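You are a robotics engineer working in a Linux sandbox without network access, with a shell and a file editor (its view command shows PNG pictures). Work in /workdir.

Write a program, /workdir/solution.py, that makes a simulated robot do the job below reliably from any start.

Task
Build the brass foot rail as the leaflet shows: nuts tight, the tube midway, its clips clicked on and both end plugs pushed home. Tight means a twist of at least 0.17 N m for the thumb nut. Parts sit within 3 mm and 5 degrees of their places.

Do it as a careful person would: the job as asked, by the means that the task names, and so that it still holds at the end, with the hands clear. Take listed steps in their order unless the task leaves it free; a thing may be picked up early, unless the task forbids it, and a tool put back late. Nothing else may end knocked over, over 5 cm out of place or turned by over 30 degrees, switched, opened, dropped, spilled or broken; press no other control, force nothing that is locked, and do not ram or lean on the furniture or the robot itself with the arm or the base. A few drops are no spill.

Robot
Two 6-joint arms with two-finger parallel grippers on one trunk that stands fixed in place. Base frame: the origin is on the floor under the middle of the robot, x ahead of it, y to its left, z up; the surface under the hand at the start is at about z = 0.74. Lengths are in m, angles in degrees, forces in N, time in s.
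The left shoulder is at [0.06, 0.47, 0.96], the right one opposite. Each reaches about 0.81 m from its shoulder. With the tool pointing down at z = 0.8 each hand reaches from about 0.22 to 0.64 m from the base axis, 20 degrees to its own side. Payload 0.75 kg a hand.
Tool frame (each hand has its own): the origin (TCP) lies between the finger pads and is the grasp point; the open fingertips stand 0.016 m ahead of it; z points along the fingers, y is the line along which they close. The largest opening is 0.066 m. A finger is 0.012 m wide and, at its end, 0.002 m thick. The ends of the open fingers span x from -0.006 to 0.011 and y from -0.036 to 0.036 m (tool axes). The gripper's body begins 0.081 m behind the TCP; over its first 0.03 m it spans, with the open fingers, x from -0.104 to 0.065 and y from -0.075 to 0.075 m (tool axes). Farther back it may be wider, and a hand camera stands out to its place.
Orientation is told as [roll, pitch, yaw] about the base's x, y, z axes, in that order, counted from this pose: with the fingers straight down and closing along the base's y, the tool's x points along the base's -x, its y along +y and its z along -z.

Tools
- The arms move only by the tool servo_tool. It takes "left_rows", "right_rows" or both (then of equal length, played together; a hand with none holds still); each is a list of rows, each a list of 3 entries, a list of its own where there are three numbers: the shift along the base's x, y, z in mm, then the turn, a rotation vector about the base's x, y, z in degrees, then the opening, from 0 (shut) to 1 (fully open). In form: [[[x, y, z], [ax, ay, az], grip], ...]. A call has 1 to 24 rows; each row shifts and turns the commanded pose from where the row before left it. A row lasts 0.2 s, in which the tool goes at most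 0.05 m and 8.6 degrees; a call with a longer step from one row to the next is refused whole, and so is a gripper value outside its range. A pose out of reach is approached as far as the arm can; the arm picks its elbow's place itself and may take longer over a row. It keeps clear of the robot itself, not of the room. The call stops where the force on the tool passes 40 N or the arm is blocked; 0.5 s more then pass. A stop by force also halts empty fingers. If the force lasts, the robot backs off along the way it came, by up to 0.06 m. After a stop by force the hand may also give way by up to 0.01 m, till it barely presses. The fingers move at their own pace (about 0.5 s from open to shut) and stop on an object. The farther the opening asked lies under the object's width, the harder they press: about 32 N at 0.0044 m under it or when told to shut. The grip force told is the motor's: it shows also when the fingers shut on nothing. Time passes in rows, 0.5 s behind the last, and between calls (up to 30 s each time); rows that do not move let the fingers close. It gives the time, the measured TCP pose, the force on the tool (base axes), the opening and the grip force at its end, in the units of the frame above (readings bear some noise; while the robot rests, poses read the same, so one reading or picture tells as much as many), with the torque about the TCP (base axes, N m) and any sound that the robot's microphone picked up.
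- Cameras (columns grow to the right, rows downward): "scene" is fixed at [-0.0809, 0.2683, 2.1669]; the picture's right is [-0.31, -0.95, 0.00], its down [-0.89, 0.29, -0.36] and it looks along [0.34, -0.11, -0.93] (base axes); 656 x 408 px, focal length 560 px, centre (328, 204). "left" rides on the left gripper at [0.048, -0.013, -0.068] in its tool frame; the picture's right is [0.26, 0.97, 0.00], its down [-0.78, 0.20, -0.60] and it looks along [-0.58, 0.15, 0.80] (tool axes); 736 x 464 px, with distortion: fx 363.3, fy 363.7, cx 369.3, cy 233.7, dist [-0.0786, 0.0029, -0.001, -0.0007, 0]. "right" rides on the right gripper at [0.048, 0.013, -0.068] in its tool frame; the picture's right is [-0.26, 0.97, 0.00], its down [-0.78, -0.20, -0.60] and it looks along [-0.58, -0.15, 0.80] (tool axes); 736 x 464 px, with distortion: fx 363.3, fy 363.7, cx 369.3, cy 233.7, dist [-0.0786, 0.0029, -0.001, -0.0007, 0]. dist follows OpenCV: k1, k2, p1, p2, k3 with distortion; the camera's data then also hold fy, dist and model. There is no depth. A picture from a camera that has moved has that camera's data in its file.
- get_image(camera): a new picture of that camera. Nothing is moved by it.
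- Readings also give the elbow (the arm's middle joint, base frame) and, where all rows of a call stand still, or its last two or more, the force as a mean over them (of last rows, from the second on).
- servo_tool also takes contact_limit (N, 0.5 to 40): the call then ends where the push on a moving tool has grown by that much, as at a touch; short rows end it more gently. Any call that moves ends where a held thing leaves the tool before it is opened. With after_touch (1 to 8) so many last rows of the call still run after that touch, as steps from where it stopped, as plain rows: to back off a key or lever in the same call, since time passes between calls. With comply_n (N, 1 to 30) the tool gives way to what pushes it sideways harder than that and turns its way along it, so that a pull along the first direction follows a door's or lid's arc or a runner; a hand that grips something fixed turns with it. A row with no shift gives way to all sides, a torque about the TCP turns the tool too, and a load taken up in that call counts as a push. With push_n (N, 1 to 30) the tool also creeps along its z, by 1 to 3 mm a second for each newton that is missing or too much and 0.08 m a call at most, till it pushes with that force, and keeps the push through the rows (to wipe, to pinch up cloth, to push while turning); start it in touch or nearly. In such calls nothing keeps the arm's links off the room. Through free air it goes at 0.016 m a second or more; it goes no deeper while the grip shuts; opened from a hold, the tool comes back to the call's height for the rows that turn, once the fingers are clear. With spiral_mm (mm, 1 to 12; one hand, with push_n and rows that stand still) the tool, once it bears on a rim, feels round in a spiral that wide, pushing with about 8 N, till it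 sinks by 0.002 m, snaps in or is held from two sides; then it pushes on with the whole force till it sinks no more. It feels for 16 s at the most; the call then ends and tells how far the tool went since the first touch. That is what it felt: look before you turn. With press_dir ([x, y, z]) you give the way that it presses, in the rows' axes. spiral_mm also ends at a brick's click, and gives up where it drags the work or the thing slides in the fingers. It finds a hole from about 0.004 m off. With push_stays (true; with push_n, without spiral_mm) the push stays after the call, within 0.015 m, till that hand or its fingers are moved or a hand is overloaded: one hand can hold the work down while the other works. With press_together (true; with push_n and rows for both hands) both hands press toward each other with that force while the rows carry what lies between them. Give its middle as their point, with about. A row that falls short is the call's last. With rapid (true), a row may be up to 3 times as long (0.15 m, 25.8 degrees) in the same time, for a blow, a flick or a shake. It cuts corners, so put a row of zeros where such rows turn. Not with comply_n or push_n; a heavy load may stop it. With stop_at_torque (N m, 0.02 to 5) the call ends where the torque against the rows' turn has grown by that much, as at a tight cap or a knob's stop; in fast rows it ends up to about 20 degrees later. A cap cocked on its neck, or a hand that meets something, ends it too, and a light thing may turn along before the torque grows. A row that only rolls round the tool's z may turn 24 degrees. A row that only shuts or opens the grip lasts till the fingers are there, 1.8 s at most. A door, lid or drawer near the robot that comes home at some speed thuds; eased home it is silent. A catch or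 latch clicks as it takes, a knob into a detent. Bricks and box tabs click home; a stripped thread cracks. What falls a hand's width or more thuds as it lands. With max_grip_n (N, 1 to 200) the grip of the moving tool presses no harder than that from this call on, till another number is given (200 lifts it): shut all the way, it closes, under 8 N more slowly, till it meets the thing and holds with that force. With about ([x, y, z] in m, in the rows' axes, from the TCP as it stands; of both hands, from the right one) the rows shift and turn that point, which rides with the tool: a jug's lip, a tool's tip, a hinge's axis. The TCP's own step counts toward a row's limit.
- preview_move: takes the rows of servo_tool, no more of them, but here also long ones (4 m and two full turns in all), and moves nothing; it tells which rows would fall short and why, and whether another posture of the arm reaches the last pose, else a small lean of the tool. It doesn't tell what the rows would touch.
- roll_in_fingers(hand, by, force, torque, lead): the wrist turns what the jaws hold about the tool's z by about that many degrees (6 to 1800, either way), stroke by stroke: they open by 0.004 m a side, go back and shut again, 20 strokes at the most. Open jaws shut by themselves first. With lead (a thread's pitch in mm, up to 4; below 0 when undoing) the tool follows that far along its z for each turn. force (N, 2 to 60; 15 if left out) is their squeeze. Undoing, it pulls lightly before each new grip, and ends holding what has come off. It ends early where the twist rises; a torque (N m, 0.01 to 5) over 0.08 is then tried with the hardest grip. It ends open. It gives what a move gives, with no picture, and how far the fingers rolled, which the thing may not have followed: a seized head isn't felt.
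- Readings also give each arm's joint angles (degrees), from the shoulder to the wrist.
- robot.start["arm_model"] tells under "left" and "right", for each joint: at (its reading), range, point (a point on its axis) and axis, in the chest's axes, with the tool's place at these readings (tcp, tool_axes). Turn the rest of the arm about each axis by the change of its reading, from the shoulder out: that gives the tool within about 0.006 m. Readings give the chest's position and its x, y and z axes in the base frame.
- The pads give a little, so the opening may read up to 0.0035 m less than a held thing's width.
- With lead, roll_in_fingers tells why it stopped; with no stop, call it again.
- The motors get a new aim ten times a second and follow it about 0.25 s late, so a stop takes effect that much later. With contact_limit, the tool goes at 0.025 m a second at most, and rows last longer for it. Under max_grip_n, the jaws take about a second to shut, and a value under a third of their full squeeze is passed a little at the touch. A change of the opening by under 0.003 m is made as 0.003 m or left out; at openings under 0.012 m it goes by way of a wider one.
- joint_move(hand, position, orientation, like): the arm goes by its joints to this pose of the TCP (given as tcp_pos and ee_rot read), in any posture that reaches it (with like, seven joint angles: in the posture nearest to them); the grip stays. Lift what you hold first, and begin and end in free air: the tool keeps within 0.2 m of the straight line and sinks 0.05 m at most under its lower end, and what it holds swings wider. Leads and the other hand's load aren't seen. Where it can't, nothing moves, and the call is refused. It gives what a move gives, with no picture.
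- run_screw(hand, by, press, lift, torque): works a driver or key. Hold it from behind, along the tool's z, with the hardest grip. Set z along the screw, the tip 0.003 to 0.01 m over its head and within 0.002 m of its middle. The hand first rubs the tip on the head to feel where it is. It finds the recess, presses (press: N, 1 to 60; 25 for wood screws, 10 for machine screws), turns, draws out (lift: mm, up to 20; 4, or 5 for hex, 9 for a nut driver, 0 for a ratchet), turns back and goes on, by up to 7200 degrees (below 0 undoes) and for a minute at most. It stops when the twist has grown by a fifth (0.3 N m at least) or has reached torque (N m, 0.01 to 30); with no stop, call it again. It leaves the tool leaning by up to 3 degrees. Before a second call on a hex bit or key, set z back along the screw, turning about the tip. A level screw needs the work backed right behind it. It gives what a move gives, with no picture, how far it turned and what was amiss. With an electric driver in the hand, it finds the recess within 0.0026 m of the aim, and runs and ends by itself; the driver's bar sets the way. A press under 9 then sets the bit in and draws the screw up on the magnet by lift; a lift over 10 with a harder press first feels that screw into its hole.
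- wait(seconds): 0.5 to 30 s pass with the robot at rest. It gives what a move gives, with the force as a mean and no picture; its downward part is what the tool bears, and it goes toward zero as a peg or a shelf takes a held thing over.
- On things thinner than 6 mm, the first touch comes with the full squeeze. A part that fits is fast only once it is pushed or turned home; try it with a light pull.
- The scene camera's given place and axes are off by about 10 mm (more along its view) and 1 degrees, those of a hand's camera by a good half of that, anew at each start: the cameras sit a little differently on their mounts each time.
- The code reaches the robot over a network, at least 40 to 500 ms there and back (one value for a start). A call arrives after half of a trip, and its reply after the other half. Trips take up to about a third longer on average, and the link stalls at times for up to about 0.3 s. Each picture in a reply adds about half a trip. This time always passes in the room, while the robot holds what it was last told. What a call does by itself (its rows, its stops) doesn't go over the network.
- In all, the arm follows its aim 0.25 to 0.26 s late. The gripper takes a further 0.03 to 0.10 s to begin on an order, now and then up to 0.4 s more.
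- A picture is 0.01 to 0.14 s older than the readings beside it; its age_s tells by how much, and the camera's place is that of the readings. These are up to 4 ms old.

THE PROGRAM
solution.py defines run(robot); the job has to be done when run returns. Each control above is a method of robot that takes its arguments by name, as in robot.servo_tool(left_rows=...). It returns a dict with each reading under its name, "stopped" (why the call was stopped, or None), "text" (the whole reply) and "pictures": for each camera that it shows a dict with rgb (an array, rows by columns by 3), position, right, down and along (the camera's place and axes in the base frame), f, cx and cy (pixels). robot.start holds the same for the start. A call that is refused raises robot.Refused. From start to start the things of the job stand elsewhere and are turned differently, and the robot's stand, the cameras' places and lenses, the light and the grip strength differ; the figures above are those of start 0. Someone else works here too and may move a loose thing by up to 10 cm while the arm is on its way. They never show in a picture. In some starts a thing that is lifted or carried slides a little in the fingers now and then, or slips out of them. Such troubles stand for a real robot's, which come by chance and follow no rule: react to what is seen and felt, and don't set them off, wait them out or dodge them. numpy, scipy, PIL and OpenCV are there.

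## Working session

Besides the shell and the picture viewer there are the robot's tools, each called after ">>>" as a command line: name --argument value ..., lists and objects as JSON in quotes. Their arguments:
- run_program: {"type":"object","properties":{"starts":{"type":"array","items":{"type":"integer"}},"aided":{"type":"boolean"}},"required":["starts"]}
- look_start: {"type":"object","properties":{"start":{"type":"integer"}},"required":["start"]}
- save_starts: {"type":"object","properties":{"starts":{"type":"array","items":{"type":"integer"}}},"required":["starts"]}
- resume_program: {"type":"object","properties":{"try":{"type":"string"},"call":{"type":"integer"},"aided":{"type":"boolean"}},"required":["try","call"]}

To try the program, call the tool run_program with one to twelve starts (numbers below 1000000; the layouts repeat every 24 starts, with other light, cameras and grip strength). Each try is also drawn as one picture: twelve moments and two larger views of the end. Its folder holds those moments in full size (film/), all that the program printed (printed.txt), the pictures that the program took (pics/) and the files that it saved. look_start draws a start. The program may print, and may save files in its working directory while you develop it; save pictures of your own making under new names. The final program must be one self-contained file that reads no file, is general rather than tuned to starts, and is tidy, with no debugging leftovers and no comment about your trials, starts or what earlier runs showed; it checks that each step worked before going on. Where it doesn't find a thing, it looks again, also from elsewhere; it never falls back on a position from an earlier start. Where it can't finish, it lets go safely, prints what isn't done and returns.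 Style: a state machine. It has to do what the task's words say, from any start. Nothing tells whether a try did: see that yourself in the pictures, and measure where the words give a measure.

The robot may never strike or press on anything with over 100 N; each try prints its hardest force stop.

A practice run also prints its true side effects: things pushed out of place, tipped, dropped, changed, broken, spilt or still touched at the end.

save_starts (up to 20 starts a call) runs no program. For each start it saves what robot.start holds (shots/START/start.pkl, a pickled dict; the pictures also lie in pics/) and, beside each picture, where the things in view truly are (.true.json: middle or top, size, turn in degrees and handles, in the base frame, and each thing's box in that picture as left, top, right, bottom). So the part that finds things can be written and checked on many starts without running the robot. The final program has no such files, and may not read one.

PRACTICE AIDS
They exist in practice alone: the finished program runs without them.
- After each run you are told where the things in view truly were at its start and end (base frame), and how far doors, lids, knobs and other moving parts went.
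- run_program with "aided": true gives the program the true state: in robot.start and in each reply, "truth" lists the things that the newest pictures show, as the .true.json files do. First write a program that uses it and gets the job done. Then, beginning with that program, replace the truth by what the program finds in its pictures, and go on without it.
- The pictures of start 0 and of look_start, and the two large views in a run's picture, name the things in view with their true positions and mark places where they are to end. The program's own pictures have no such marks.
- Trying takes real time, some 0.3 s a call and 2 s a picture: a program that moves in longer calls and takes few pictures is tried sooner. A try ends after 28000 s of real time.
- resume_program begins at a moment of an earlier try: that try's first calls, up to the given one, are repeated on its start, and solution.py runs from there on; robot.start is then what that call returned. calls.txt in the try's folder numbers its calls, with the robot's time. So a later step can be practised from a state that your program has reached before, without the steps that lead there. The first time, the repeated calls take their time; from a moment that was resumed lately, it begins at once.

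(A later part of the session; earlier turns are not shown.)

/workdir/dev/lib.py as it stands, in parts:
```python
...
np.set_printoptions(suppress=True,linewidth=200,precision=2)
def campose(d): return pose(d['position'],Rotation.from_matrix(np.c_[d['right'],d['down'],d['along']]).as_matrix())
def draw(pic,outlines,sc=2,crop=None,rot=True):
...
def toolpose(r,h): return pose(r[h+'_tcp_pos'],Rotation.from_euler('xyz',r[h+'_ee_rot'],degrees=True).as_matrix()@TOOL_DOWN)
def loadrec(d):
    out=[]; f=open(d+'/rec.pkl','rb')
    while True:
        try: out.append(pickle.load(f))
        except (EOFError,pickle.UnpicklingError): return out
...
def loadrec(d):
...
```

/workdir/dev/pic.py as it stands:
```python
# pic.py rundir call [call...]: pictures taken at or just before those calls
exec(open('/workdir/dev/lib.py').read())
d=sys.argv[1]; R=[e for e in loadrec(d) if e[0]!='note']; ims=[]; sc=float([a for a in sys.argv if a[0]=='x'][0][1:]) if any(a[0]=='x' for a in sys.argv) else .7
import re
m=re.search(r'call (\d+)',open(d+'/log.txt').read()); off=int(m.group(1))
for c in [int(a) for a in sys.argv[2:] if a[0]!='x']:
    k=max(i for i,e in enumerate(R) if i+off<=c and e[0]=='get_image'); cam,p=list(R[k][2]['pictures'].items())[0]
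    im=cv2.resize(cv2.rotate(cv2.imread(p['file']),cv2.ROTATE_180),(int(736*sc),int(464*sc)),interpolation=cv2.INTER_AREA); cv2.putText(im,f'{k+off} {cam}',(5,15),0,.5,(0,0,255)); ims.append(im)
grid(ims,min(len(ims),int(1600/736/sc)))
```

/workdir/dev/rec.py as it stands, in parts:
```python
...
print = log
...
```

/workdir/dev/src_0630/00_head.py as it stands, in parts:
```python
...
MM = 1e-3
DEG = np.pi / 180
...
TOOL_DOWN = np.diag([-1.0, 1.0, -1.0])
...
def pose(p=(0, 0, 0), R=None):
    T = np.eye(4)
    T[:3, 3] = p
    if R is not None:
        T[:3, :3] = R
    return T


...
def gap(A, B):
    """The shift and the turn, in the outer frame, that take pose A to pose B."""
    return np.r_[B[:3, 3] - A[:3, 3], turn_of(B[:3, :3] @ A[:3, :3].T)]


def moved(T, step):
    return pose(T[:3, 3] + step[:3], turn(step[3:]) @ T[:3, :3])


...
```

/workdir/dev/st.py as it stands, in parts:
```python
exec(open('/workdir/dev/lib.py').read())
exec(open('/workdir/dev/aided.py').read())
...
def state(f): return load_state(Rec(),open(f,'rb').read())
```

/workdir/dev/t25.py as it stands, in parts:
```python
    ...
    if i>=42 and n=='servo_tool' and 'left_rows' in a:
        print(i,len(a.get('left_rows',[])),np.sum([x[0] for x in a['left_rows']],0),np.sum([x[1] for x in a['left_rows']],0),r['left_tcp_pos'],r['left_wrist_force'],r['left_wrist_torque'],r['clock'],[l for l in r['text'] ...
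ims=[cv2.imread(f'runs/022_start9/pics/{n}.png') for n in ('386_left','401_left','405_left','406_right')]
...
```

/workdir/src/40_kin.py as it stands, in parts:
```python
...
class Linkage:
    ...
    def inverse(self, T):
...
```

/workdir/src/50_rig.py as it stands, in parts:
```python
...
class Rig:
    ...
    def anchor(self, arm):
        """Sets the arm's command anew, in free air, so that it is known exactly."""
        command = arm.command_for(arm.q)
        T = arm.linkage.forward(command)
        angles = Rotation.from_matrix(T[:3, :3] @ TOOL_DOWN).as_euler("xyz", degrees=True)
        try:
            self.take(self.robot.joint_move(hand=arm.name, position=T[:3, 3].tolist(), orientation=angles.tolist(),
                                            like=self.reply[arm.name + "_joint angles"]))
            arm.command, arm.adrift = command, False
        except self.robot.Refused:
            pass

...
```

View /workdir/v/a.png

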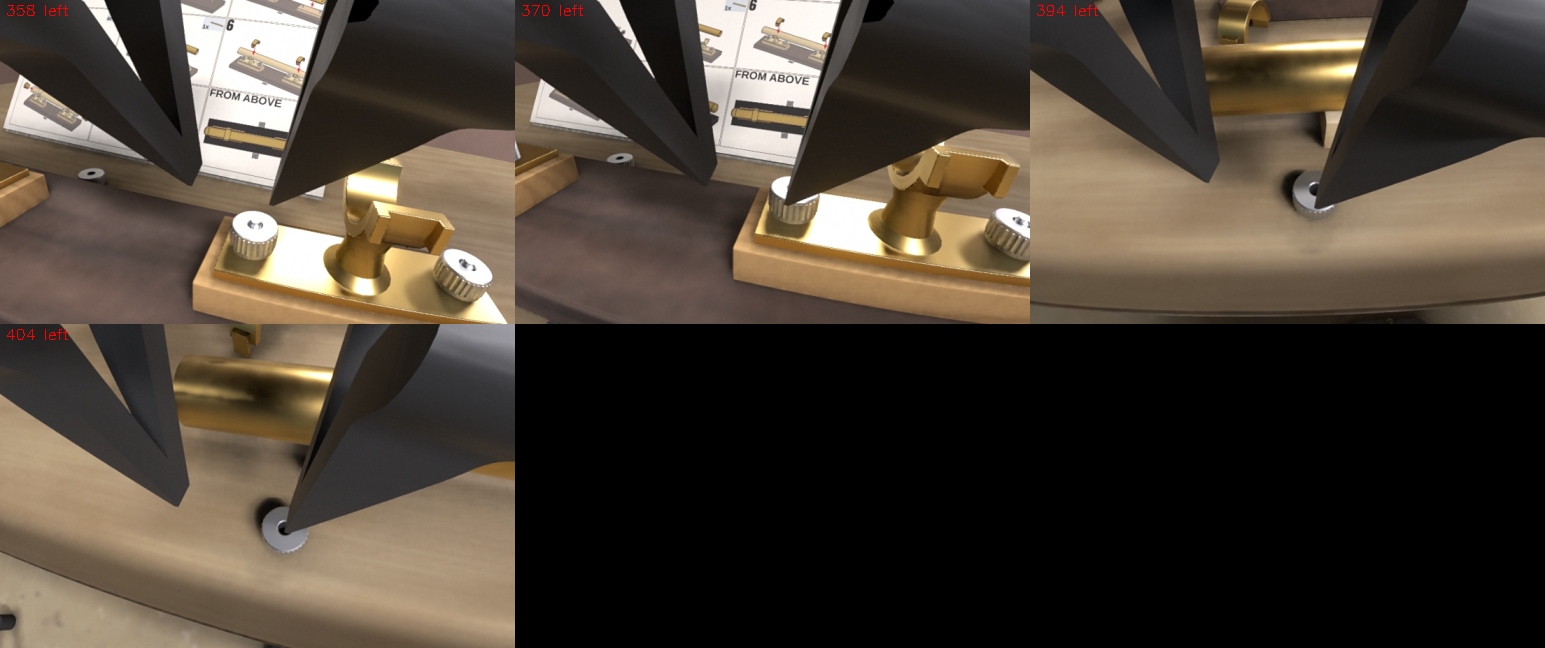

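```bash
cd /workdir; cat > /tmp/a.py <<'E'
exec(open('/workdir/dev/lib.py').read())
U=np.repeat([MM,DEG],3)
for d in sorted(glob.glob('/workdir/runs/033_start*'))[:7]:
    R=loadrec(d); last={}
    for i,(n,a,r) in enumerate(R):
        if n=='joint_move':
            h=a['hand']
            if 'refused' in r: print(d[-7:],i,'REF',r['refused'][:150]); continue
            cmd=pose(a['position'],Rotation.from_euler('xyz',a['orientation'],degrees=True).as_matrix()@TOOL_DOWN)
            T=toolpose(r,h); B=toolpose(last,h)
            print(d[-7:],i,h[0],'dt %.1f'%(r['clock']-last['clock']),'cmd-before',(gap(B,cmd)/U)[:3].round(0),'after-before',(gap(B,T)/U)[:3].round(1),r['stopped'])
        if 'clock' in r and 'left_tcp_pos' in r: last=r
E
python3 /tmp/a.py
```

```text
_start0 1 l dt 0.8 cmd-before [ 1. -1.  8.] after-before [-0.3  0.3  0. ] None
_start0 2 r dt 0.8 cmd-before [-0. -0.  9.] after-before [0. 0. 0.] None
_start0 216 r dt 0.8 cmd-before [ 5.  5. 19.] after-before [-0.4  0.1  0. ] None
_start0 225 r dt 2.0 cmd-before [ 5.  5. 18.] after-before [0.4 1.1 1.6] None
_start0 356 l dt 0.7 cmd-before [ 3. -5. 26.] after-before [-0.7  1.  -1. ] None
_start0 380 l dt 1.6 cmd-before [ 3. -4. 18.] after-before [ 0.2  0.1 -0.3] None
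_start0 482 l dt 0.8 cmd-before [ 6. -3. 18.] after-before [ 0.7 -0.5  0.2] None
_start0 496 l dt 4.1 cmd-before [ 5. -3. 16.] after-before [ 1.4 -0.4  0.7] None
_start0 608 l dt 0.8 cmd-before [ 5. -2. 13.] after-before [-0.4  0.1  0.2] None
_start0 623 l dt 1.0 cmd-before [ 6. -3. 13.] after-before [-0.2  0.2 -0.1] None
_start0 694 r dt 0.8 cmd-before [ 2. -2. 19.] after-before [-1.3 -0.9 -4.9] None
_start0 759 l dt 0.8 cmd-before [ 4. -2. 13.] after-before [ 0.2 -0.3  0.3] None
_start0 862 l dt 0.8 cmd-before [ 5.  1. 10.] after-before [0.1 0.1 0.1] None
_start0 863 r dt 1.1 cmd-before [ 5. -0. 13.] after-before [-0.1 -0.1  0. ] None
_start0 902 r dt 0.7 cmd-before [ 5.  0. 12.] after-before [-0.2  0.  -0.1] None
_start0 903 l dt 0.8 cmd-before [ 5.  1. 11.] after-before [0.1 0.  0. ] None
_start1 1 l dt 0.9 cmd-before [ 0. -0. 12.] after-before [-0.3 -0.1  0. ] None
_start1 2 r dt 1.2 cmd-before [1. 1. 7.] after-before [-0.5 -0.2  0. ] None
_start1 244 r dt 1.2 cmd-before [ 7.  1. 12.] after-before [ 0.5 -0.3  0.6] None
_start1 257 r dt 2.4 cmd-before [ 4.  1. 13.] after-before [0.6 0.  0.7] None
_start1 323 r dt 1.1 cmd-before [ 5.  3. 15.] after-before [-0.1 -0.1  0.6] None
_start1 334 r dt 1.7 cmd-before [ 5.  3. 14.] after-before [0.7 0.9 0.4] None
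_start1 444 r dt 1.1 cmd-before [ 2.  3. 19.] after-before [-1.8 -1.7 -5.1] None
_start1 455 r dt 1.4 cmd-before [ 5.  4. 19.] after-before [ 0.4  0.  -0.1] None
_start1 569 l dt 1.1 cmd-before [ 4. -3. 18.] after-before [ 0.6 -0.1 -0.9] None
_start1 583 l dt 1.3 cmd-before [ 5. -4. 19.] after-before [ 0.   0.  -0.2] None
_start1 646 r dt 1.0 cmd-before [ 2.  0. 11.] after-before [-0.6  0.4 -1.3] None
_start1 676 l dt 1.1 cmd-before [ 2. -3. 19.] after-before [ 0.3 -0.4  0.8] None
_start1 770 l dt 1.1 cmd-before [ 5. -1. 13.] after-before [-0.6  0.2 -0.7] None
_start1 771 r dt 1.2 cmd-before [ 2. -2. 10.] after-before [-0.8 -0.2 -0.9] None
_start1 812 r dt 1.2 cmd-before [ 4. -2. 10.] after-before [-0.2 -0.1  0.2] None
_start1 813 l dt 1.0 cmd-before [ 5. -1. 14.] after-before [-0.2  0.2 -0.6] None
start10 1 l dt 0.8 cmd-before [ 1. -1. 10.] after-before [-0.4 -0.2  0. ] None
start10 2 r dt 0.9 cmd-before [ 1. -1.  7.] after-before [0. 0. 0.] None
start10 290 r dt 0.8 cmd-before [ 6.  2. 21.] after-before [ 0.3 -0.1 -0.1] None
start10 303 r dt 1.8 cmd-before [ 7.  3. 18.] after-before [ 0.3 -0.1  0. ] None
start10 645 r dt 0.8 cmd-before [ 5.  4. 19.] after-before [-0.5  0.1  0. ] None
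start10 654 r dt 1.4 cmd-before [ 5.  5. 20.] after-before [-0.4 -0.2 -0.1] None
start10 1231 l dt 0.8 cmd-before [ 0. -2. 21.] after-before [-3.1  2.9 -4.8] None
start11 1 l dt 0.9 cmd-before [ 1. -1.  8.] after-before [-0.3  0.2  0.1] None
start11 2 r dt 1.1 cmd-before [ 0.  0. 12.] after-before [ 0.5  0.7 -0.3] None
start11 305 r dt 1.0 cmd-before [ 3.  2. 17.] after-before [-1.5  0.1 -2.9] None
start11 319 r dt 2.1 cmd-before [ 3.  3. 17.] after-before [-0.3 -0.4  0.4] None
start11 433 l dt 1.1 cmd-before [ 6. -5. 16.] after-before [0.5 0.6 0.6] None
start11 444 l dt 1.7 cmd-before [ 4. -4. 20.] after-before [-0.1  1.5 -0.8] None
start11 528 l dt 1.0 cmd-before [ 4. -2. 13.] after-before [ 0.8 -0.7  0.3] None
start11 545 l dt 1.4 cmd-before [ 4. -2. 15.] after-before [ 0.4 -0.1  0.5] None
start11 628 l dt 1.1 cmd-before [ 5. -0. 14.] after-before [1.4 0.1 0.1] None
start11 642 l dt 1.3 cmd-before [ 5. -2. 12.] after-before [-0.1  0.7 -0.2] None
start11 710 r dt 1.0 cmd-before [ 0.  3. 20.] after-before [ 0.2 -0.3 -0.7] None
start11 744 l dt 1.2 cmd-before [ 2. -1. 14.] after-before [ 0.6 -0.9  0.9] None
start11 837 l dt 1.0 cmd-before [ 4.  2. 10.] after-before [ 0.   0.  -0.1] None
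start11 838 r dt 1.3 cmd-before [ 4.  1. 14.] after-before [-0.3 -0.1  0. ] None
start11 883 r dt 1.1 cmd-before [ 6.  2. 14.] after-before [-0.1  0.   0.2] None
start11 884 l dt 1.1 cmd-before [ 5.  2. 12.] after-before [0.1 0.1 0.2] None
start13 1 l dt 0.8 cmd-before [ 1. -1.  9.] after-before [ 0.  -0.3  0. ] None
start13 2 r dt 0.8 cmd-before [ 0.  1. 12.] after-before [-0.2 -0.1  0. ] None
start13 120 r dt 0.8 cmd-before [ 4.  1. 14.] after-before [ 0.1 -0.2  0. ] None
start13 304 r dt 0.7 cmd-before [ 6.  4. 19.] after-before [ 0.5 -0.1  0. ] None
start13 318 r dt 1.9 cmd-before [ 5.  3. 18.] after-before [ 0.1 -0.2  3. ] None
start13 519 l dt 1.4 cmd-before [ 6. -1. 23.] after-before [ 0.5  1.4 -1.8] None
start13 661 l dt 0.8 cmd-before [ 4. -2. 17.] after-before [ 0.1  0.4 -3. ] None
start13 671 l dt 2.2 cmd-before [ 5. -3. 17.] after-before [ 1.1 -0.4  0.1] None
start13 764 l dt 0.8 cmd-before [ 5. -2. 16.] after-before [ 1.1 -0.5  0.5] None
start13 781 l dt 0.9 cmd-before [ 5. -2. 15.] after-before [0.4 0.2 0.2] None
start13 854 r dt 0.7 cmd-before [ 4. -0. 20.] after-before [0.4 0.4 0.4] None
start13 884 l dt 0.8 cmd-before [ 3. -1. 16.] after-before [0.3 0.5 0.5] None
start13 972 l dt 0.8 cmd-before [ 4.  1. 12.] after-before [-0.3  0.1 -0.7] None
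start13 973 r dt 1.0 cmd-before [ 6.  1. 17.] after-before [-0.2  0.  -0.3] None
start19 1 l dt 0.8 cmd-before [ 1. -1. 10.] after-before [ 0.4 -1.1  0.2] None
start19 2 r dt 0.9 cmd-before [0. 0. 8.] after-before [0.1 0.  0. ] None
_start2 1 l dt 0.8 cmd-before [ 2. -0.  9.] after-before [0.1 0.3 0. ] None
_start2 2 r dt 0.8 cmd-before [-0. -0. 10.] after-before [-0.2 -0.4  0. ] None
_start2 242 r dt 0.7 cmd-before [ 5.  4. 18.] after-before [-0.5 -0.6  0.1] None
_start2 254 r dt 2.0 cmd-before [ 5.  4. 17.] after-before [0.3 0.1 1. ] None
_start2 386 l dt 0.8 cmd-before [ 2. -1. 18.] after-before [-1.3  2.  -5. ] None
_start2 407 l dt 1.7 cmd-before [ 4. -5. 22.] after-before [-0.2  0.2  0.1] None
_start2 485 l dt 0.8 cmd-before [ 5. -4. 17.] after-before [ 0.3 -0.4  1.6] None
_start2 494 l dt 1.0 cmd-before [ 3. -4. 16.] after-before [ 0.7 -0.5  0.1] None
_start2 623 l dt 0.8 cmd-before [ 6. -3. 13.] after-before [-0.7  0.7  0.3] None
_start2 644 l dt 1.0 cmd-before [ 5. -2. 11.] after-before [0.4 0.5 0.1] None
_start2 720 r dt 0.8 cmd-before [ 2.  3. 18.] after-before [ 0.2 -0.4  0. ] None
_start2 749 l dt 0.8 cmd-before [ 3. -2. 14.] after-before [ 0.5 -0.7  0.2] None
_start2 828 l dt 0.8 cmd-before [4. 1. 9.] after-before [-0.3  0.1 -0.3] None
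_start2 829 r dt 1.2 cmd-before [ 3. -0. 12.] after-before [-0.1 -0.2  0.1] None
_start2 868 r dt 0.8 cmd-before [ 4. -0. 13.] after-before [-0.3  0.  -0.1] None
_start2 869 l dt 0.8 cmd-before [ 5.  1. 11.] after-before [0.1 0.  0.2] None
```

```bash
cd /workdir; cat dev/st.py; cat > /tmp/a.py <<'E'
exec(open('/workdir/dev/st.py').read())
for n in (162,227,251,367,380,392,400):
    job=state(f'/workdir/runs/033_start3/state_{n}.pkl'); job=job[0] if isinstance(job,tuple) else job
    a=job.rig.left
    print(n,(a.lag.x/DEG).T.round(2).tolist(),'sd',(np.sqrt(a.lag.P[:,0,0])/DEG).round(2),'q-cmd',(a.q-a.command)/DEG)
R=loadrec('/workdir/runs/033_start3')
lk=a.linkage; cmd=None
for i,(n,a,r) in enumerate(R):
    if n=='get_image' or n=='start' or 'refused' in r: continue
    if n=='joint_move' and a['hand']=='left':
        cmd=pose(a['position'],Rotation.from_euler('xyz',a['orientation'],degrees=True).as_matrix()@TOOL_DOWN)
    if n=='servo_tool' and 'left_rows' in a and cmd is not None:
        for s,t,g in a['left_rows']: cmd=moved(cmd,np.r_[np.array(s)*MM,np.array(t)*DEG])
    T=toolpose(r,'left')
    if i in range(228,262) or i in range(340,372) or i in range(392,399): print(i,n[:5],len(a.get('left_rows',[])),'q',(lk.inverse(T)/DEG).round(0),'q-cmd',((lk.inverse(T)-lk.inverse(cmd))/DEG).round(2),'stop' if r['stopped'] else '')
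E
python3 /tmp/a.py
```

```text
exec(open('/workdir/dev/lib.py').read())
exec(open('/workdir/dev/aided.py').read())
def log(*a): print(*a)
class Rec:
    truth=None
    class Refused(Exception): pass
def state(f): return load_state(Rec(),open(f,'rb').read())
162 [[-0.11, 1.28, 0.07, -0.17, 0.33, 0.05], [0.0, 3.07, 0.0, 4.23, 3.61, 0.0], [0.27, 0.8, 0.47, 0.09, 0.05, 0.23]] sd [0.06 0.19 0.2  0.17 0.18 0.1 ] q-cmd [-1.24  0.57  0.3   0.2  -0.08 -0.68]
227 [[-0.11, 1.28, 0.07, -0.17, 0.33, 0.05], [0.0, 3.07, 0.0, 4.23, 3.61, 0.0], [0.27, 0.8, 0.47, 0.09, 0.05, 0.23]] sd [0.06 0.19 0.2  0.17 0.19 0.1 ] q-cmd [-1.07  0.42  0.34  0.17 -0.12 -0.81]
251 [[-0.22, 1.56, -0.25, 0.4, 0.4, -0.04], [0.0, 3.06, 0.0, 4.0, 3.89, 0.0], [0.28, 0.81, 0.46, 0.07, 0.05, 0.24]] sd [0.04 0.13 0.12 0.11 0.13 0.09] q-cmd [-0.02  2.81 -0.72  0.29  0.22  0.16]
367 [[-0.33, 0.8, -2.27, -0.15, -0.05, 0.25], [0.0, 3.28, 0.0, 5.03, 3.31, 0.0], [0.31, 0.83, 0.33, 0.05, -0.03, 0.21]] sd [0.05 0.14 0.3  0.14 0.15 0.1 ] q-cmd [-1.32 -0.75  0.73  0.19  0.02 -0.2 ]
380 [[-0.39, 0.81, -2.27, -0.1, -0.06, 0.2], [0.0, 3.29, 0.0, 5.03, 3.27, 0.0], [0.31, 0.83, 0.33, 0.04, -0.03, 0.21]] sd [0.06 0.17 0.3  0.16 0.16 0.1 ] q-cmd [ 0.29  2.26  0.49 -0.03 -0.52  0.15]
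392 [[-0.5, 0.4, -2.27, -0.21, -0.31, 0.18], [0.0, 3.29, 0.0, 5.02, 3.32, 0.0], [0.31, 0.84, 0.33, 0.04, -0.02, 0.22]] sd [0.06 0.18 0.3  0.15 0.17 0.1 ] q-cmd [ 0.24  2.45 -0.01 -0.23 -0.16  0.19]
400 [[-0.23, 1.3, -2.27, -0.11, -0.1, 0.19], [0.0, 2.08, 0.0, 5.2, 3.07, 0.0], [0.34, 0.83, 0.33, 0.04, -0.02, 0.22]] sd [0.05 0.16 0.3  0.15 0.18 0.1 ] q-cmd [-0.23  0.95 -2.27 -0.1  -0.11  0.19]
228 joint 0 q [ -8. -21. 112.  -5.  87. -31.] q-cmd [-1.07  0.42  0.34  0.17 -0.12 -0.81] 
229 servo 0 q [ -8. -21. 112.  -5.  87. -31.] q-cmd [-1.07  0.42  0.34  0.17 -0.12 -0.81] 
230 servo 18 q [-42.  48.  77. -32.  39.  63.] q-cmd [-0.17  1.02  0.09  0.69  0.09 -1.04] 
232 servo 4 q [-43.  53.  75. -33.  36.  64.] q-cmd [ 0.16  0.84  0.33  0.23  0.2  -0.37] 
233 servo 3 q [-44.  56.  73. -34.  35.  65.] q-cmd [ 0.17  0.67  0.65  0.    0.02 -0.03] 
234 servo 2 q [-44.  56.  73. -34.  35.  65.] q-cmd [ 0.16  0.66  0.68 -0.09 -0.14  0.05] 
235 servo 7 q [-44.  51.  73. -31.  40.  61.] q-cmd [-0.17  2.6   0.15  0.5   0.21 -0.29] 
237 servo 8 q [-46.  64.  38.  -4.  51.  -5.] q-cmd [-0.01  0.86  0.82  0.21 -0.07  0.14] 
239 servo 4 q [-46.  66.  38.  -4.  50.  -5.] q-cmd [-0.57  1.22 -0.61  0.48  0.68 -0.48] 
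241 servo 3 q [-46.  66.  38.  -5.  49.  -4.] q-cmd [-0.54  1.07 -0.63  0.2   0.64 -0.23] 
242 servo 3 q [-46.  66.  39.  -4.  49.  -4.] q-cmd [-0.55  1.04 -0.07  0.7   0.13 -0.34] 
243 servo 3 q [-46.  66.  38.  -5.  49.  -4.] q-cmd [-0.56  1.28 -0.08  0.26  0.35 -0.27] 
244 servo 3 q [-46.  66.  38.  -4.  50.  -4.] q-cmd [-0.5   2.84 -1.01  0.66  1.05 -0.29] 
245 servo 3 q [-46.  66.  38.  -4.  50.  -4.] q-cmd [-0.51  2.83 -0.88  0.75  1.18 -0.33] 
246 servo 3 q [-46.  66.  38.  -4.  49.  -4.] q-cmd [-0.51  2.8  -0.46  0.71  0.75 -0.33] 
247 servo 8 q [-46.  67.  38.  -4.  48.  -5.] q-cmd [-0.22  1.6  -1.27  0.72  1.1  -0.27] 
249 servo 2 q [-46.  67.  38.  -4.  49.  -5.] q-cmd [-0.22  1.64 -1.24  0.69  1.22 -0.27] 
250 servo 7 q [-46.  58.  47.  -4.  49.  -5.] q-cmd [-0.04  2.82 -0.77  0.34  0.27  0.11] 
252 servo 8 q [-54.  66.  36.  22.  59. -64.] q-cmd [ 0.07  1.3  -0.22 -0.05  0.66  0.43] 
254 servo 4 q [-53.  71.  31.  21.  59. -63.] q-cmd [-0.28  1.68 -1.09 -0.36  1.2   0.24] 
255 servo 3 q [-53.  71.  31.  21.  59. -63.] q-cmd [ 0.18  3.58 -2.38 -0.39  1.39  0.78] 
256 servo 6 q [-53.  73.  29.  21.  59. -63.] q-cmd [-0.46  1.58 -0.96 -0.34  1.25  0.12] 
257 servo 3 q [-53.  73.  29.  22.  58. -63.] q-cmd [-0.45  1.79 -1.32  0.03  0.94  0.36] 
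258 servo 8 q [-39.  74.  28. -31.  60.  60.] q-cmd [-0.67  1.61 -0.58  0.83  0.6  -0.9 ] 
259 servo 10 q [-53.  73.  28.  22.  59. -63.] q-cmd [-0.08  1.97 -1.27  0.08  1.15  0.52] 
260 servo 3 q [-53.  73.  28.  21.  59. -63.] q-cmd [-0.65  3.52 -2.11 -0.22  1.58  0.35] 
261 servo 3 q [-53.  73.  29.  21.  59. -63.] q-cmd [-0.57  3.62 -2.39 -0.41  1.94  0.51] 
340 servo 10 q [-53.  73.  30.  21.  58. -63.] q-cmd [-0.04  1.68 -0.8  -0.54  0.7   0.63] 
341 servo 3 q [-53.  73.  29.  22.  58. -63.] q-cmd [-0.63  1.82 -1.51 -0.21  1.29  0.42] 
342 servo 3 q [-53.  74.  29.  21.  58. -63.] q-cmd [-0.63  2.02 -1.76 -0.39  1.44  0.46] 
343 servo 8 q [-39.  73.  30. -31.  58.  60.] q-cmd [-0.84  0.77  0.47  0.55 -0.52 -0.57] 
344 servo 10 q [-53.  73.  30.  21.  58. -63.] q-cmd [-0.08  1.71 -0.86 -0.49  0.84  0.47] 
345 servo 3 q [-53.  74.  29.  22.  59. -63.] q-cmd [-0.66  2.1  -1.74 -0.31  1.54  0.48] 
346 servo 3 q [-53.  74.  29.  21.  59. -63.] q-cmd [-0.66  3.89 -2.62 -0.36  1.9   0.48] 
347 servo 8 q [-39.  73.  29. -31.  58.  60.] q-cmd [-0.84  1.16 -0.57  0.7   0.25 -0.87] 
348 servo 10 q [-53.  73.  30.  21.  58. -63.] q-cmd [-0.12  1.94 -1.31 -0.4   1.14  0.42] 
349 servo 3 q [-53.  74.  29.  21.  59. -63.] q-cmd [-0.67  2.41 -2.48 -0.51  1.85  0.57] 
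350 servo 8 q [-39.  74.  29. -31.  59.  60.] q-cmd [-0.67  1.7  -1.44  0.51  1.13 -0.78] 
351 servo 10 q [-53.  73.  30.  21.  58. -62.] q-cmd [-0.16  2.   -1.74 -0.72  1.57  1.03] 
352 servo 3 q [-53.  73.  30.  21.  58. -62.] q-cmd [-0.59  1.99 -1.79 -0.47  1.41  0.93] 
353 servo 8 q [-47.  63.  49.   3.  36. -16.] q-cmd [ -9.24  -8.91  19.42  34.43 -22.24 -76.53] stop
354 servo 2 q [-47.  63.  49.   3.  36. -16.] q-cmd [ -9.33  -8.83  19.22  34.88 -21.83 -76.82] 
355 servo 3 q [-48.  59.  53.   3.  37. -17.] q-cmd [ -9.22  -5.67  14.14  35.64 -19.33 -78.36] 
356 joint 0 q [-48.  58.  56.   4.  36. -17.] q-cmd [-0.34  2.19  0.41  0.16 -0.09  0.14] 
357 servo 7 q [-54.  64.  40.  22.  58. -65.] q-cmd [ 0.21  0.42  1.39 -0.13  0.05  0.15] 
359 servo 4 q [-53.  70.  35.  22.  57. -64.] q-cmd [-0.48  0.14  1.35 -0.39  0.02 -0.05] 
360 servo 3 q [-53.  71.  35.  22.  57. -64.] q-cmd [-0.2   0.42  0.78 -0.11 -0.06 -0.16] 
361 servo 6 q [-53.  72.  32.  22.  58. -64.] q-cmd [-1.27 -0.66  1.04  0.28  0.12 -0.53] 
362 servo 3 q [-53.  71.  34.  22.  57. -64.] q-cmd [-0.68  2.19  0.64 -0.03 -0.6  -0.09] 
363 servo 3 q [-53.  71.  34.  21.  58. -64.] q-cmd [-0.73  2.04  0.7  -0.6  -0.18 -0.09] 
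364 servo 9 q [-53.  72.  31.  22.  58. -63.] q-cmd [-1.22 -0.4   0.35  0.17  0.29 -0.43] 
365 servo 3 q [-53.  71.  35.  22.  58. -64.] q-cmd [-0.74  1.95  0.29 -0.26 -0.51  0.19] 
366 servo 3 q [-53.  70.  35.  22.  58. -64.] q-cmd [-0.83  0.05  1.24 -0.13 -0.74 -0.34] 
367 servo 7 q [-53.  72.  32.  22.  58. -63.] q-cmd [-1.32 -0.75  0.73  0.19  0.02 -0.2 ] 
368 servo 6 q [-55.  65.  41.  23.  60. -65.] q-cmd [ 0.27  2.46  0.02  0.02 -0.07 -0.04] 
369 servo 3 q [-54.  66.  39.  22.  59. -65.] q-cmd [-0.25  0.7   0.8  -0.21  0.22  0.04] 
371 servo 5 q [-54.  71.  35.  22.  59. -64.] q-cmd [-0.92  0.19  0.78 -0.17  0.34 -0.08] 
392 servo 6 q [-55.  66.  40.  22.  61. -65.] q-cmd [ 0.24  2.45 -0.01 -0.23 -0.16  0.19] 
393 servo 13 q [-47.  24. 118.  -5.  39. -34.] q-cmd [ 0.29  0.38 -0.13 -0.18  0.05  0.64] 
395 servo 4 q [-47.  29. 119.  -5.  32. -35.] q-cmd [0.54 0.24 0.62 0.16 0.08 0.25] 
396 servo 3 q [-47.  28. 119.  -5.  32. -35.] q-cmd [ 0.47  1.15  0.56  0.07  0.07 -0.01] 
397 servo 5 q [-47.  31. 120.  -6.  30. -35.] q-cmd [ 0.45 -0.88  1.04 -0.09  1.63  0.01] 
398 servo 3 q [-47.  31. 120.  -5.  30. -35.] q-cmd [ 0.41 -0.88  1.03  0.19  1.61 -0.17] 
```

```bash
cd /workdir; grep -n "" runs/033_start4/log.txt | awk '{print substr($0,1,200)}' | grep -v "stroke [0-9]" | sed -n '/fetch nut5/,$p' | head -120
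```

```text
187:== fetch nut5 call 261 clock 506 cpu 59 n 164
188:leg nut [ 0.48 -0.39  0.74] right 33 22 1.7 None
189:  approach nut right 0.53 [ 0.22  0.18 -0.   -0.   -0.   -0.  ]
190:  at [-0.03 -0.07  1.47 -0.21 -0.09 -0.05]
191:  width 0.0201 [-1.53  1.72  1.44 -0.18  0.23  0.09]
192:  hold [('nut', 0.72)] [ 0.42  0.27 -0.76 -1.83 -0.71 -0.34] width 0.0201
193:== insert nut5 call 273 clock 521 cpu 60 n 164
194:  hold [('nut', 0.71), ('board', 0.6), ('block', 0.46), ('bracket', 0.58), ('nut', 0.38)] [ 1.42  0.49 -1.1  -0.53  4.73 -0.2 ] width 0.0201
195:  hold [('nut', 0.76), ('board', 0.5), ('block', 0.55), ('bracket', 0.71), ('nut', 0.22)] [ 0.18  0.18 -0.21 -0.86  0.5  -0.35] width 0.0201
196:  settled True [-0.2   0.4  16.53 -0.4   0.12  0.26]
197:  entered [ 2.74  2.2  16.21  0.24 -0.88  0.45]
198:  hold [('nut', 0.79), ('board', 0.51), ('block', 0.58), ('bracket', 0.74), ('nut', 0.21)] [ 0.11  0.17  0.04 -0.71  0.65 -0.29] width 0.0201
199:  miss [ 2.33 -2.49 16.48] 1.532484812519374 want 7.600000000000001
200:  hold [('nut', 0.78), ('board', 0.53), ('block', 0.58), ('bracket', 0.73), ('nut', 0.22)] [-0.    0.07 -0.05 -0.23 -0.13 -0.26] width 0.0201
201:  settled True [-0.86 -1.23 17.55 -0.07  0.1  -0.09]
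202:  entered [ 1.3   0.14 16.41  0.3  -0.53  0.  ]
203:  hold [('nut', 0.8), ('board', 0.52), ('block', 0.62), ('bracket', 0.7), ('nut', 0.19)] [-0.1   0.09 -0.14 -0.37 -0.85 -0.36] width 0.0201
204:  miss [ 0.34 -0.72 16.68] 0.4029859652378996 want 7.600000000000001
205:  hold [('nut', 0.79), ('board', 0.56), ('block', 0.62), ('bracket', 0.74), ('nut', 0.17)] [ 0.01  0.02  0.07 -0.24  0.23 -0.12] width 0.0201
206:  settled True [-1.87 -0.12 16.97 -0.02 -0.05 -0.14]
207:  entered [-0.25  1.26 16.59  0.37 -0.58  0.06]
208:  hold [('nut', 0.75), ('board', 0.52), ('block', 0.63), ('bracket', 0.72), ('nut', 0.21)] [ 0.31  0.11  0.04 -0.33  1.52 -0.37] width 0.0201
209:  miss [ 1.43  0.04 16.93] 2.0219906244178723 want 7.600000000000001
210:  hold [('nut', 0.78), ('board', 0.51), ('block', 0.61), ('bracket', 0.71), ('nut', 0.15)] [ 0.19  0.06 -0.01 -0.16  0.92 -0.28] width 0.0201
211:  settled True [ 1.45 -0.07 17.95  0.43 -0.02 -0.03]
212:  entered [ 3.91  1.9  16.84  0.48 -0.78 -0.09]
213:  hold [('nut', 0.75), ('board', 0.55), ('block', 0.65), ('bracket', 0.73), ('nut', 0.18)] [-0.5  -0.05 -0.2   0.06 -2.8   0.08] width 0.0201
214:  miss [ 2.54 -3.04 16.88] 2.2909904143377386 want 7.600000000000001
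215:  hold [('nut', 0.75), ('board', 0.55), ('block', 0.64), ('bracket', 0.73), ('nut', 0.19)] [-0.01  0.04 -0.09 -0.23 -0.29 -0.04] width 0.0201
216:  settled True [-0.81  0.16 17.06 -0.2   0.03  0.02]
217:  entered [ 1.67  2.04 17.22  0.12 -0.7   0.33]
218:  hold [('nut', 0.77), ('board', 0.56), ('block', 0.63), ('bracket', 0.73), ('nut', 0.22)] [ 0.18  0.06  0.09 -0.06  0.91 -0.31] width 0.0201
219:  miss [ 2.29 -1.64 17.03] 1.5949984878563364 want 7.600000000000001
220:  hold [('nut', 0.77), ('board', 0.55), ('block', 0.59), ('bracket', 0.72), ('nut', 0.17)] [ 0.36  0.02  0.19 -0.11  2.33 -0.07] width 0.0201
221:  settled True [-0.89 -1.9  17.86 -0.16  0.2   0.02]
222:  entered [ 1.71  0.02 16.72  0.35 -0.59  0.29]
223:  hold [('nut', 0.74), ('board', 0.56), ('block', 0.64), ('bracket', 0.75), ('nut', 0.21)] [-0.47 -0.13 -0.17  0.55 -2.56  0.55] width 0.0201
224:  miss [ 0.68 -0.89 16.91] 2.3886936401977863 want 7.600000000000001
225:  hold [('nut', 0.74), ('board', 0.55), ('block', 0.63), ('bracket', 0.71), ('nut', 0.18)] [ 0.22  0.05  0.06 -0.25  1.2   0.02] width 0.0201
226:  settled True [-1.58  0.31 17.07 -0.07  0.07  0.12]
227:  entered [ 0.64  1.52 16.83  0.13 -0.52  0.21]
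228:  hold [('nut', 0.75), ('board', 0.55), ('block', 0.64), ('bracket', 0.74), ('nut', 0.21)] [-0.21 -0.06 -0.05  0.09 -1.1   0.38] width 0.0201
229:  miss [ 1.95 -0.17 17.02] 0.7658545497985852 want 7.600000000000001
230:  hold [('nut', 0.77), ('board', 0.52), ('block', 0.63), ('bracket', 0.7), ('nut', 0.22)] [ 0.28  0.06  0.11 -0.37  1.57 -0.01] width 0.0201
231:  settled True [ 0.94 -1.29 17.91  0.07  0.23  0.11]
232:  entered [ 1.17 -1.63 11.23 -0.04  0.15 -0.02]
233:  hold [('nut', 0.75), ('board', 0.52), ('block', 0.62), ('bracket', 0.75), ('nut', 0.2)] [ 0.05  0.05 -0.23 -0.01 -0.18  0.01] width 0.0201
234:  miss [-1.39 -1.05 11.39] 0.39161970745336233 want 7.600000000000001
235:  hold [('nut', 0.75), ('board', 0.55), ('block', 0.58), ('bracket', 0.73), ('nut', 0.19)] [-0.37 -0.04  0.02 -0.23 -1.76  0.22] width 0.0201
236:  settled True [ 1.33  2.04 17.    0.13 -0.15  0.1 ]
237:  entered [ 2.85  3.47 17.04  0.35 -0.63  0.4 ]
238:  hold [('nut', 0.74), ('board', 0.54), ('block', 0.65), ('bracket', 0.75), ('nut', 0.22)] [-0.07 -0.   -0.01 -0.05 -0.26  0.24] width 0.0201
239:  miss [ 3.76 -2.55 17.09] 0.5207455261469347 want 7.600000000000001
240:  hold [('nut', 0.75), ('board', 0.53), ('block', 0.65), ('bracket', 0.68), ('nut', 0.2)] [ 0.06 -0.11  0.21  0.2   0.73  0.37] width 0.0201
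241:  settled True [-1.93 -1.96 18.15  0.23 -0.06  0.19]
242:  entered [ 0.27 -2.01 12.09  0.21 -0.47  0.26]
243:  hold [('nut', 0.77), ('board', 0.53), ('block', 0.63), ('bracket', 0.7), ('nut', 0.18)] [ 0.2   0.03 -0.23  0.    0.52 -0.05] width 0.0201
244:  miss [-1.6  -0.04 12.35] 0.9617910222247993 want 7.600000000000001
245:insert: the nut does not go into its place
246:== recover nut5 call 339 clock 604 cpu 69 n 164
247:recover: there is no spot for the nut
248:== recover nut5 call 340 clock 606 cpu 69 n 164
249:recover: there is no spot for the nut
250:== recover nut5 call 341 clock 607 cpu 69 n 164
251:== find_parts nut5 call 344 clock 614 cpu 69 n 164
252:search ['nut']
253:search ['nut']
254:  new nut 0.73 0.46 [ 648.19 -112.02  740.  ] up
255:  new nut 0.66 0.47 [ 662.49 -163.36  739.99] up
256:== clear nut5 call 348 clock 622 cpu 70 n 164
257:== fetch nut5 call 348 clock 622 cpu 72 n 164
258:leg nut [0.33 0.14 0.74] right -33 22 1.9 None
259:  gone nut [0.33 0.14 0.74] 0.22 0.14518033
260:  approach nut right 0.0 [ 0.    0.03  0.01  0.    0.   -0.  ]
261:fetch: the nut is not where it was
262:== recover nut5 call 350 clock 628 cpu 73 n 164
263:== find_parts nut5 call 350 clock 628 cpu 73 n 164
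264:search ['nut']
265:  new nut 1.01 0.81 [325.22 139.98 740.  ] up
266:  new nut 0.77 0.28 [218.65 155.4  750.8 ] [0. 1. 0.]
267:  new nut 0.75 0.07 [216.71 148.13 740.  ] up
268:== clear nut5 call 352 clock 634 cpu 74 n 164
269:== fetch nut5 call 352 clock 634 cpu 76 n 164
270:leg nut [0.33 0.14 0.74] right -40 22 2.5 None
271:  gone nut [0.33 0.14 0.74] 0.21 0.12723385
272:  new nut 0.74 0.15 [377.23  34.89 740.  ] up
273:  approach nut right 0.0 [-0.33  0.36 -0.    0.   -0.    0.  ]
274:fetch: the nut is not where it was
275:== recover nut5 call 355 clock 646 cpu 77 n 164
276:== find_parts nut5 call 355 clock 646 cpu 77 n 164
277:search ['nut']
278:  new nut 1.01 0.78 [325.45 139.95 740.  ] up
279:  new nut 0.77 0.2 [214.79 157.34 750.8 ] [0. 1. 0.]
280:  new nut 0.76 0.13 [215.76 150.46 740.  ] up
281:== clear nut5 call 357 clock 652 cpu 78 n 164
282:== fetch nut5 call 357 clock 652 cpu 80 n 164
283:leg nut [0.33 0.14 0.74] right -33 22 3.4 None
284:  gone clip [0.44 0.04 0.74] 0.39 0.3487255
285:  gone nut [0.33 0.14 0.74] 0.22 0.15780278
286:  approach nut right 0.0 [-0.    0.01  0.    0.    0.   -0.  ]
287:fetch: the nut is not where it was
288:== recover nut5 call 360 clock 664 cpu 81 n 164
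289:== find_parts nut5 call 360 clock 664 cpu 82 n 164
290:search ['nut', 'clip']
291:  new clip 1.04 0.74 [438.4   41.63 739.99] up
292:  new nut 1.02 0.8 [325.1  140.08 740.  ] up
293:  new nut 0.8 0.34 [215.28 152.42 750.8 ] [0. 1. 0.]
294:  new nut 0.75 0.21 [216.76 146.18 740.  ] up
295:== clear nut5 call 362 clock 670 cpu 82 n 164
296:== fetch nut5 call 362 clock 670 cpu 84 n 164
297:leg nut [0.33 0.14 0.74] left -46 22 3.9 None
298:  gone nut [0.33 0.14 0.74] 0.23 0.31552228
299:  approach nut left 0.0 [-0.01  0.    0.    0.    0.   -0.  ]
300:fetch: the nut is not where it was
301:== recover nut5 call 364 clock 678 cpu 85 n 164
302:== find_parts nut5 call 364 clock 678 cpu 85 n 164
303:search ['nut']
304:  new nut 1.03 0.79 [325.37 139.91 740.  ] up
305:  new nut 0.73 0.23 [235.73  31.38 740.  ] up
306:  new nut 0.71 0.32 [231.57  30.56 750.8 ] [0. 1. 0.]
```

```bash
cd /workdir; python3 - <<'E'
exec(open('/workdir/dev/lib.py').read())
R=loadrec('/workdir/runs/033_start4')
for i,(n,a,r) in enumerate(R):
    if 272<=i<=345 and n=='get_image':
        print(i,[(t['name'][-3:],t['centre'],t.get('tilt'),t['foot_top_z']) for t in r['truth'] if abs(t['centre'][0]-.56)<.03 and -.13<t['centre'][1]<0 and t['name'] in('thumb nut',)])
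print([ (t['name'],t['centre'],t['yaw']) for t in R[275][2]['truth'] if 'nut' not in t['name']])
E
python3 dev/pic.py runs/033_start4 277 281 324 350 x1
```

```text
273 []
275 [('nut', [0.56, -0.064, 0.833], 2, [0.826, 0.839])]
277 [('nut', [0.559, -0.065, 0.81], 4, [0.803, 0.817])]
280 [('nut', [0.562, -0.061, 0.806], 5, [0.799, 0.813])]
282 [('nut', [0.56, -0.064, 0.81], 7, [0.803, 0.818])]
287 [('nut', [0.561, -0.063, 0.806], 7, [0.799, 0.814])]
289 [('nut', [0.559, -0.062, 0.809], 6, [0.802, 0.816])]
293 [('nut', [0.56, -0.062, 0.806], 7, [0.799, 0.814])]
295 [('nut', [0.558, -0.064, 0.807], 8, [0.8, 0.815])]
298 [('nut', [0.563, -0.061, 0.807], 9, [0.799, 0.814])]
300 [('nut', [0.56, -0.063, 0.811], 7, [0.803, 0.818])]
304 [('nut', [0.561, -0.061, 0.807], 7, [0.799, 0.814])]
306 [('nut', [0.558, -0.064, 0.809], 8, [0.802, 0.816])]
311 [('nut', [0.561, -0.063, 0.807], 9, [0.799, 0.814])]
313 [('nut', [0.56, -0.063, 0.809], 7, [0.802, 0.817])]
316 [('nut', [0.56, -0.062, 0.807], 8, [0.799, 0.814])]
318 [('nut', [0.561, -0.063, 0.81], 7, [0.803, 0.817])]
323 [('nut', [0.561, -0.065, 0.801], 8, [0.793, 0.808])]
325 [('nut', [0.558, -0.064, 0.808], 8, [0.8, 0.815])]
331 [('nut', [0.562, -0.06, 0.807], 7, [0.799, 0.814])]
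333 [('nut', [0.561, -0.062, 0.813], 7, [0.806, 0.82])]
338 [('nut', [0.56, -0.065, 0.802], 7, [0.794, 0.809])]
[('oak block', [0.559, 0.156, 0.771], 90.0), ('rail bracket', [0.559, 0.156, 0.807], 90.0), ('oak block', [0.559, -0.116, 0.771], 90.0), ('rail bracket', [0.559, -0.114, 0.807], -90.0), ('brass tube', [0.38, 0.02, 0.771], -180.0), ('end plug', [0.488, -0.123, 0.762], -152.0), ('end plug', [0.617, -0.481, 0.762], -42.0), ('saddle clip', [0.441, 0.042, 0.757], -22.0), ('saddle clip', [0.554, 0.454, 0.757], 147.0), ('leaflet', [0.809, 0.07, 0.873], -95.0)]
```

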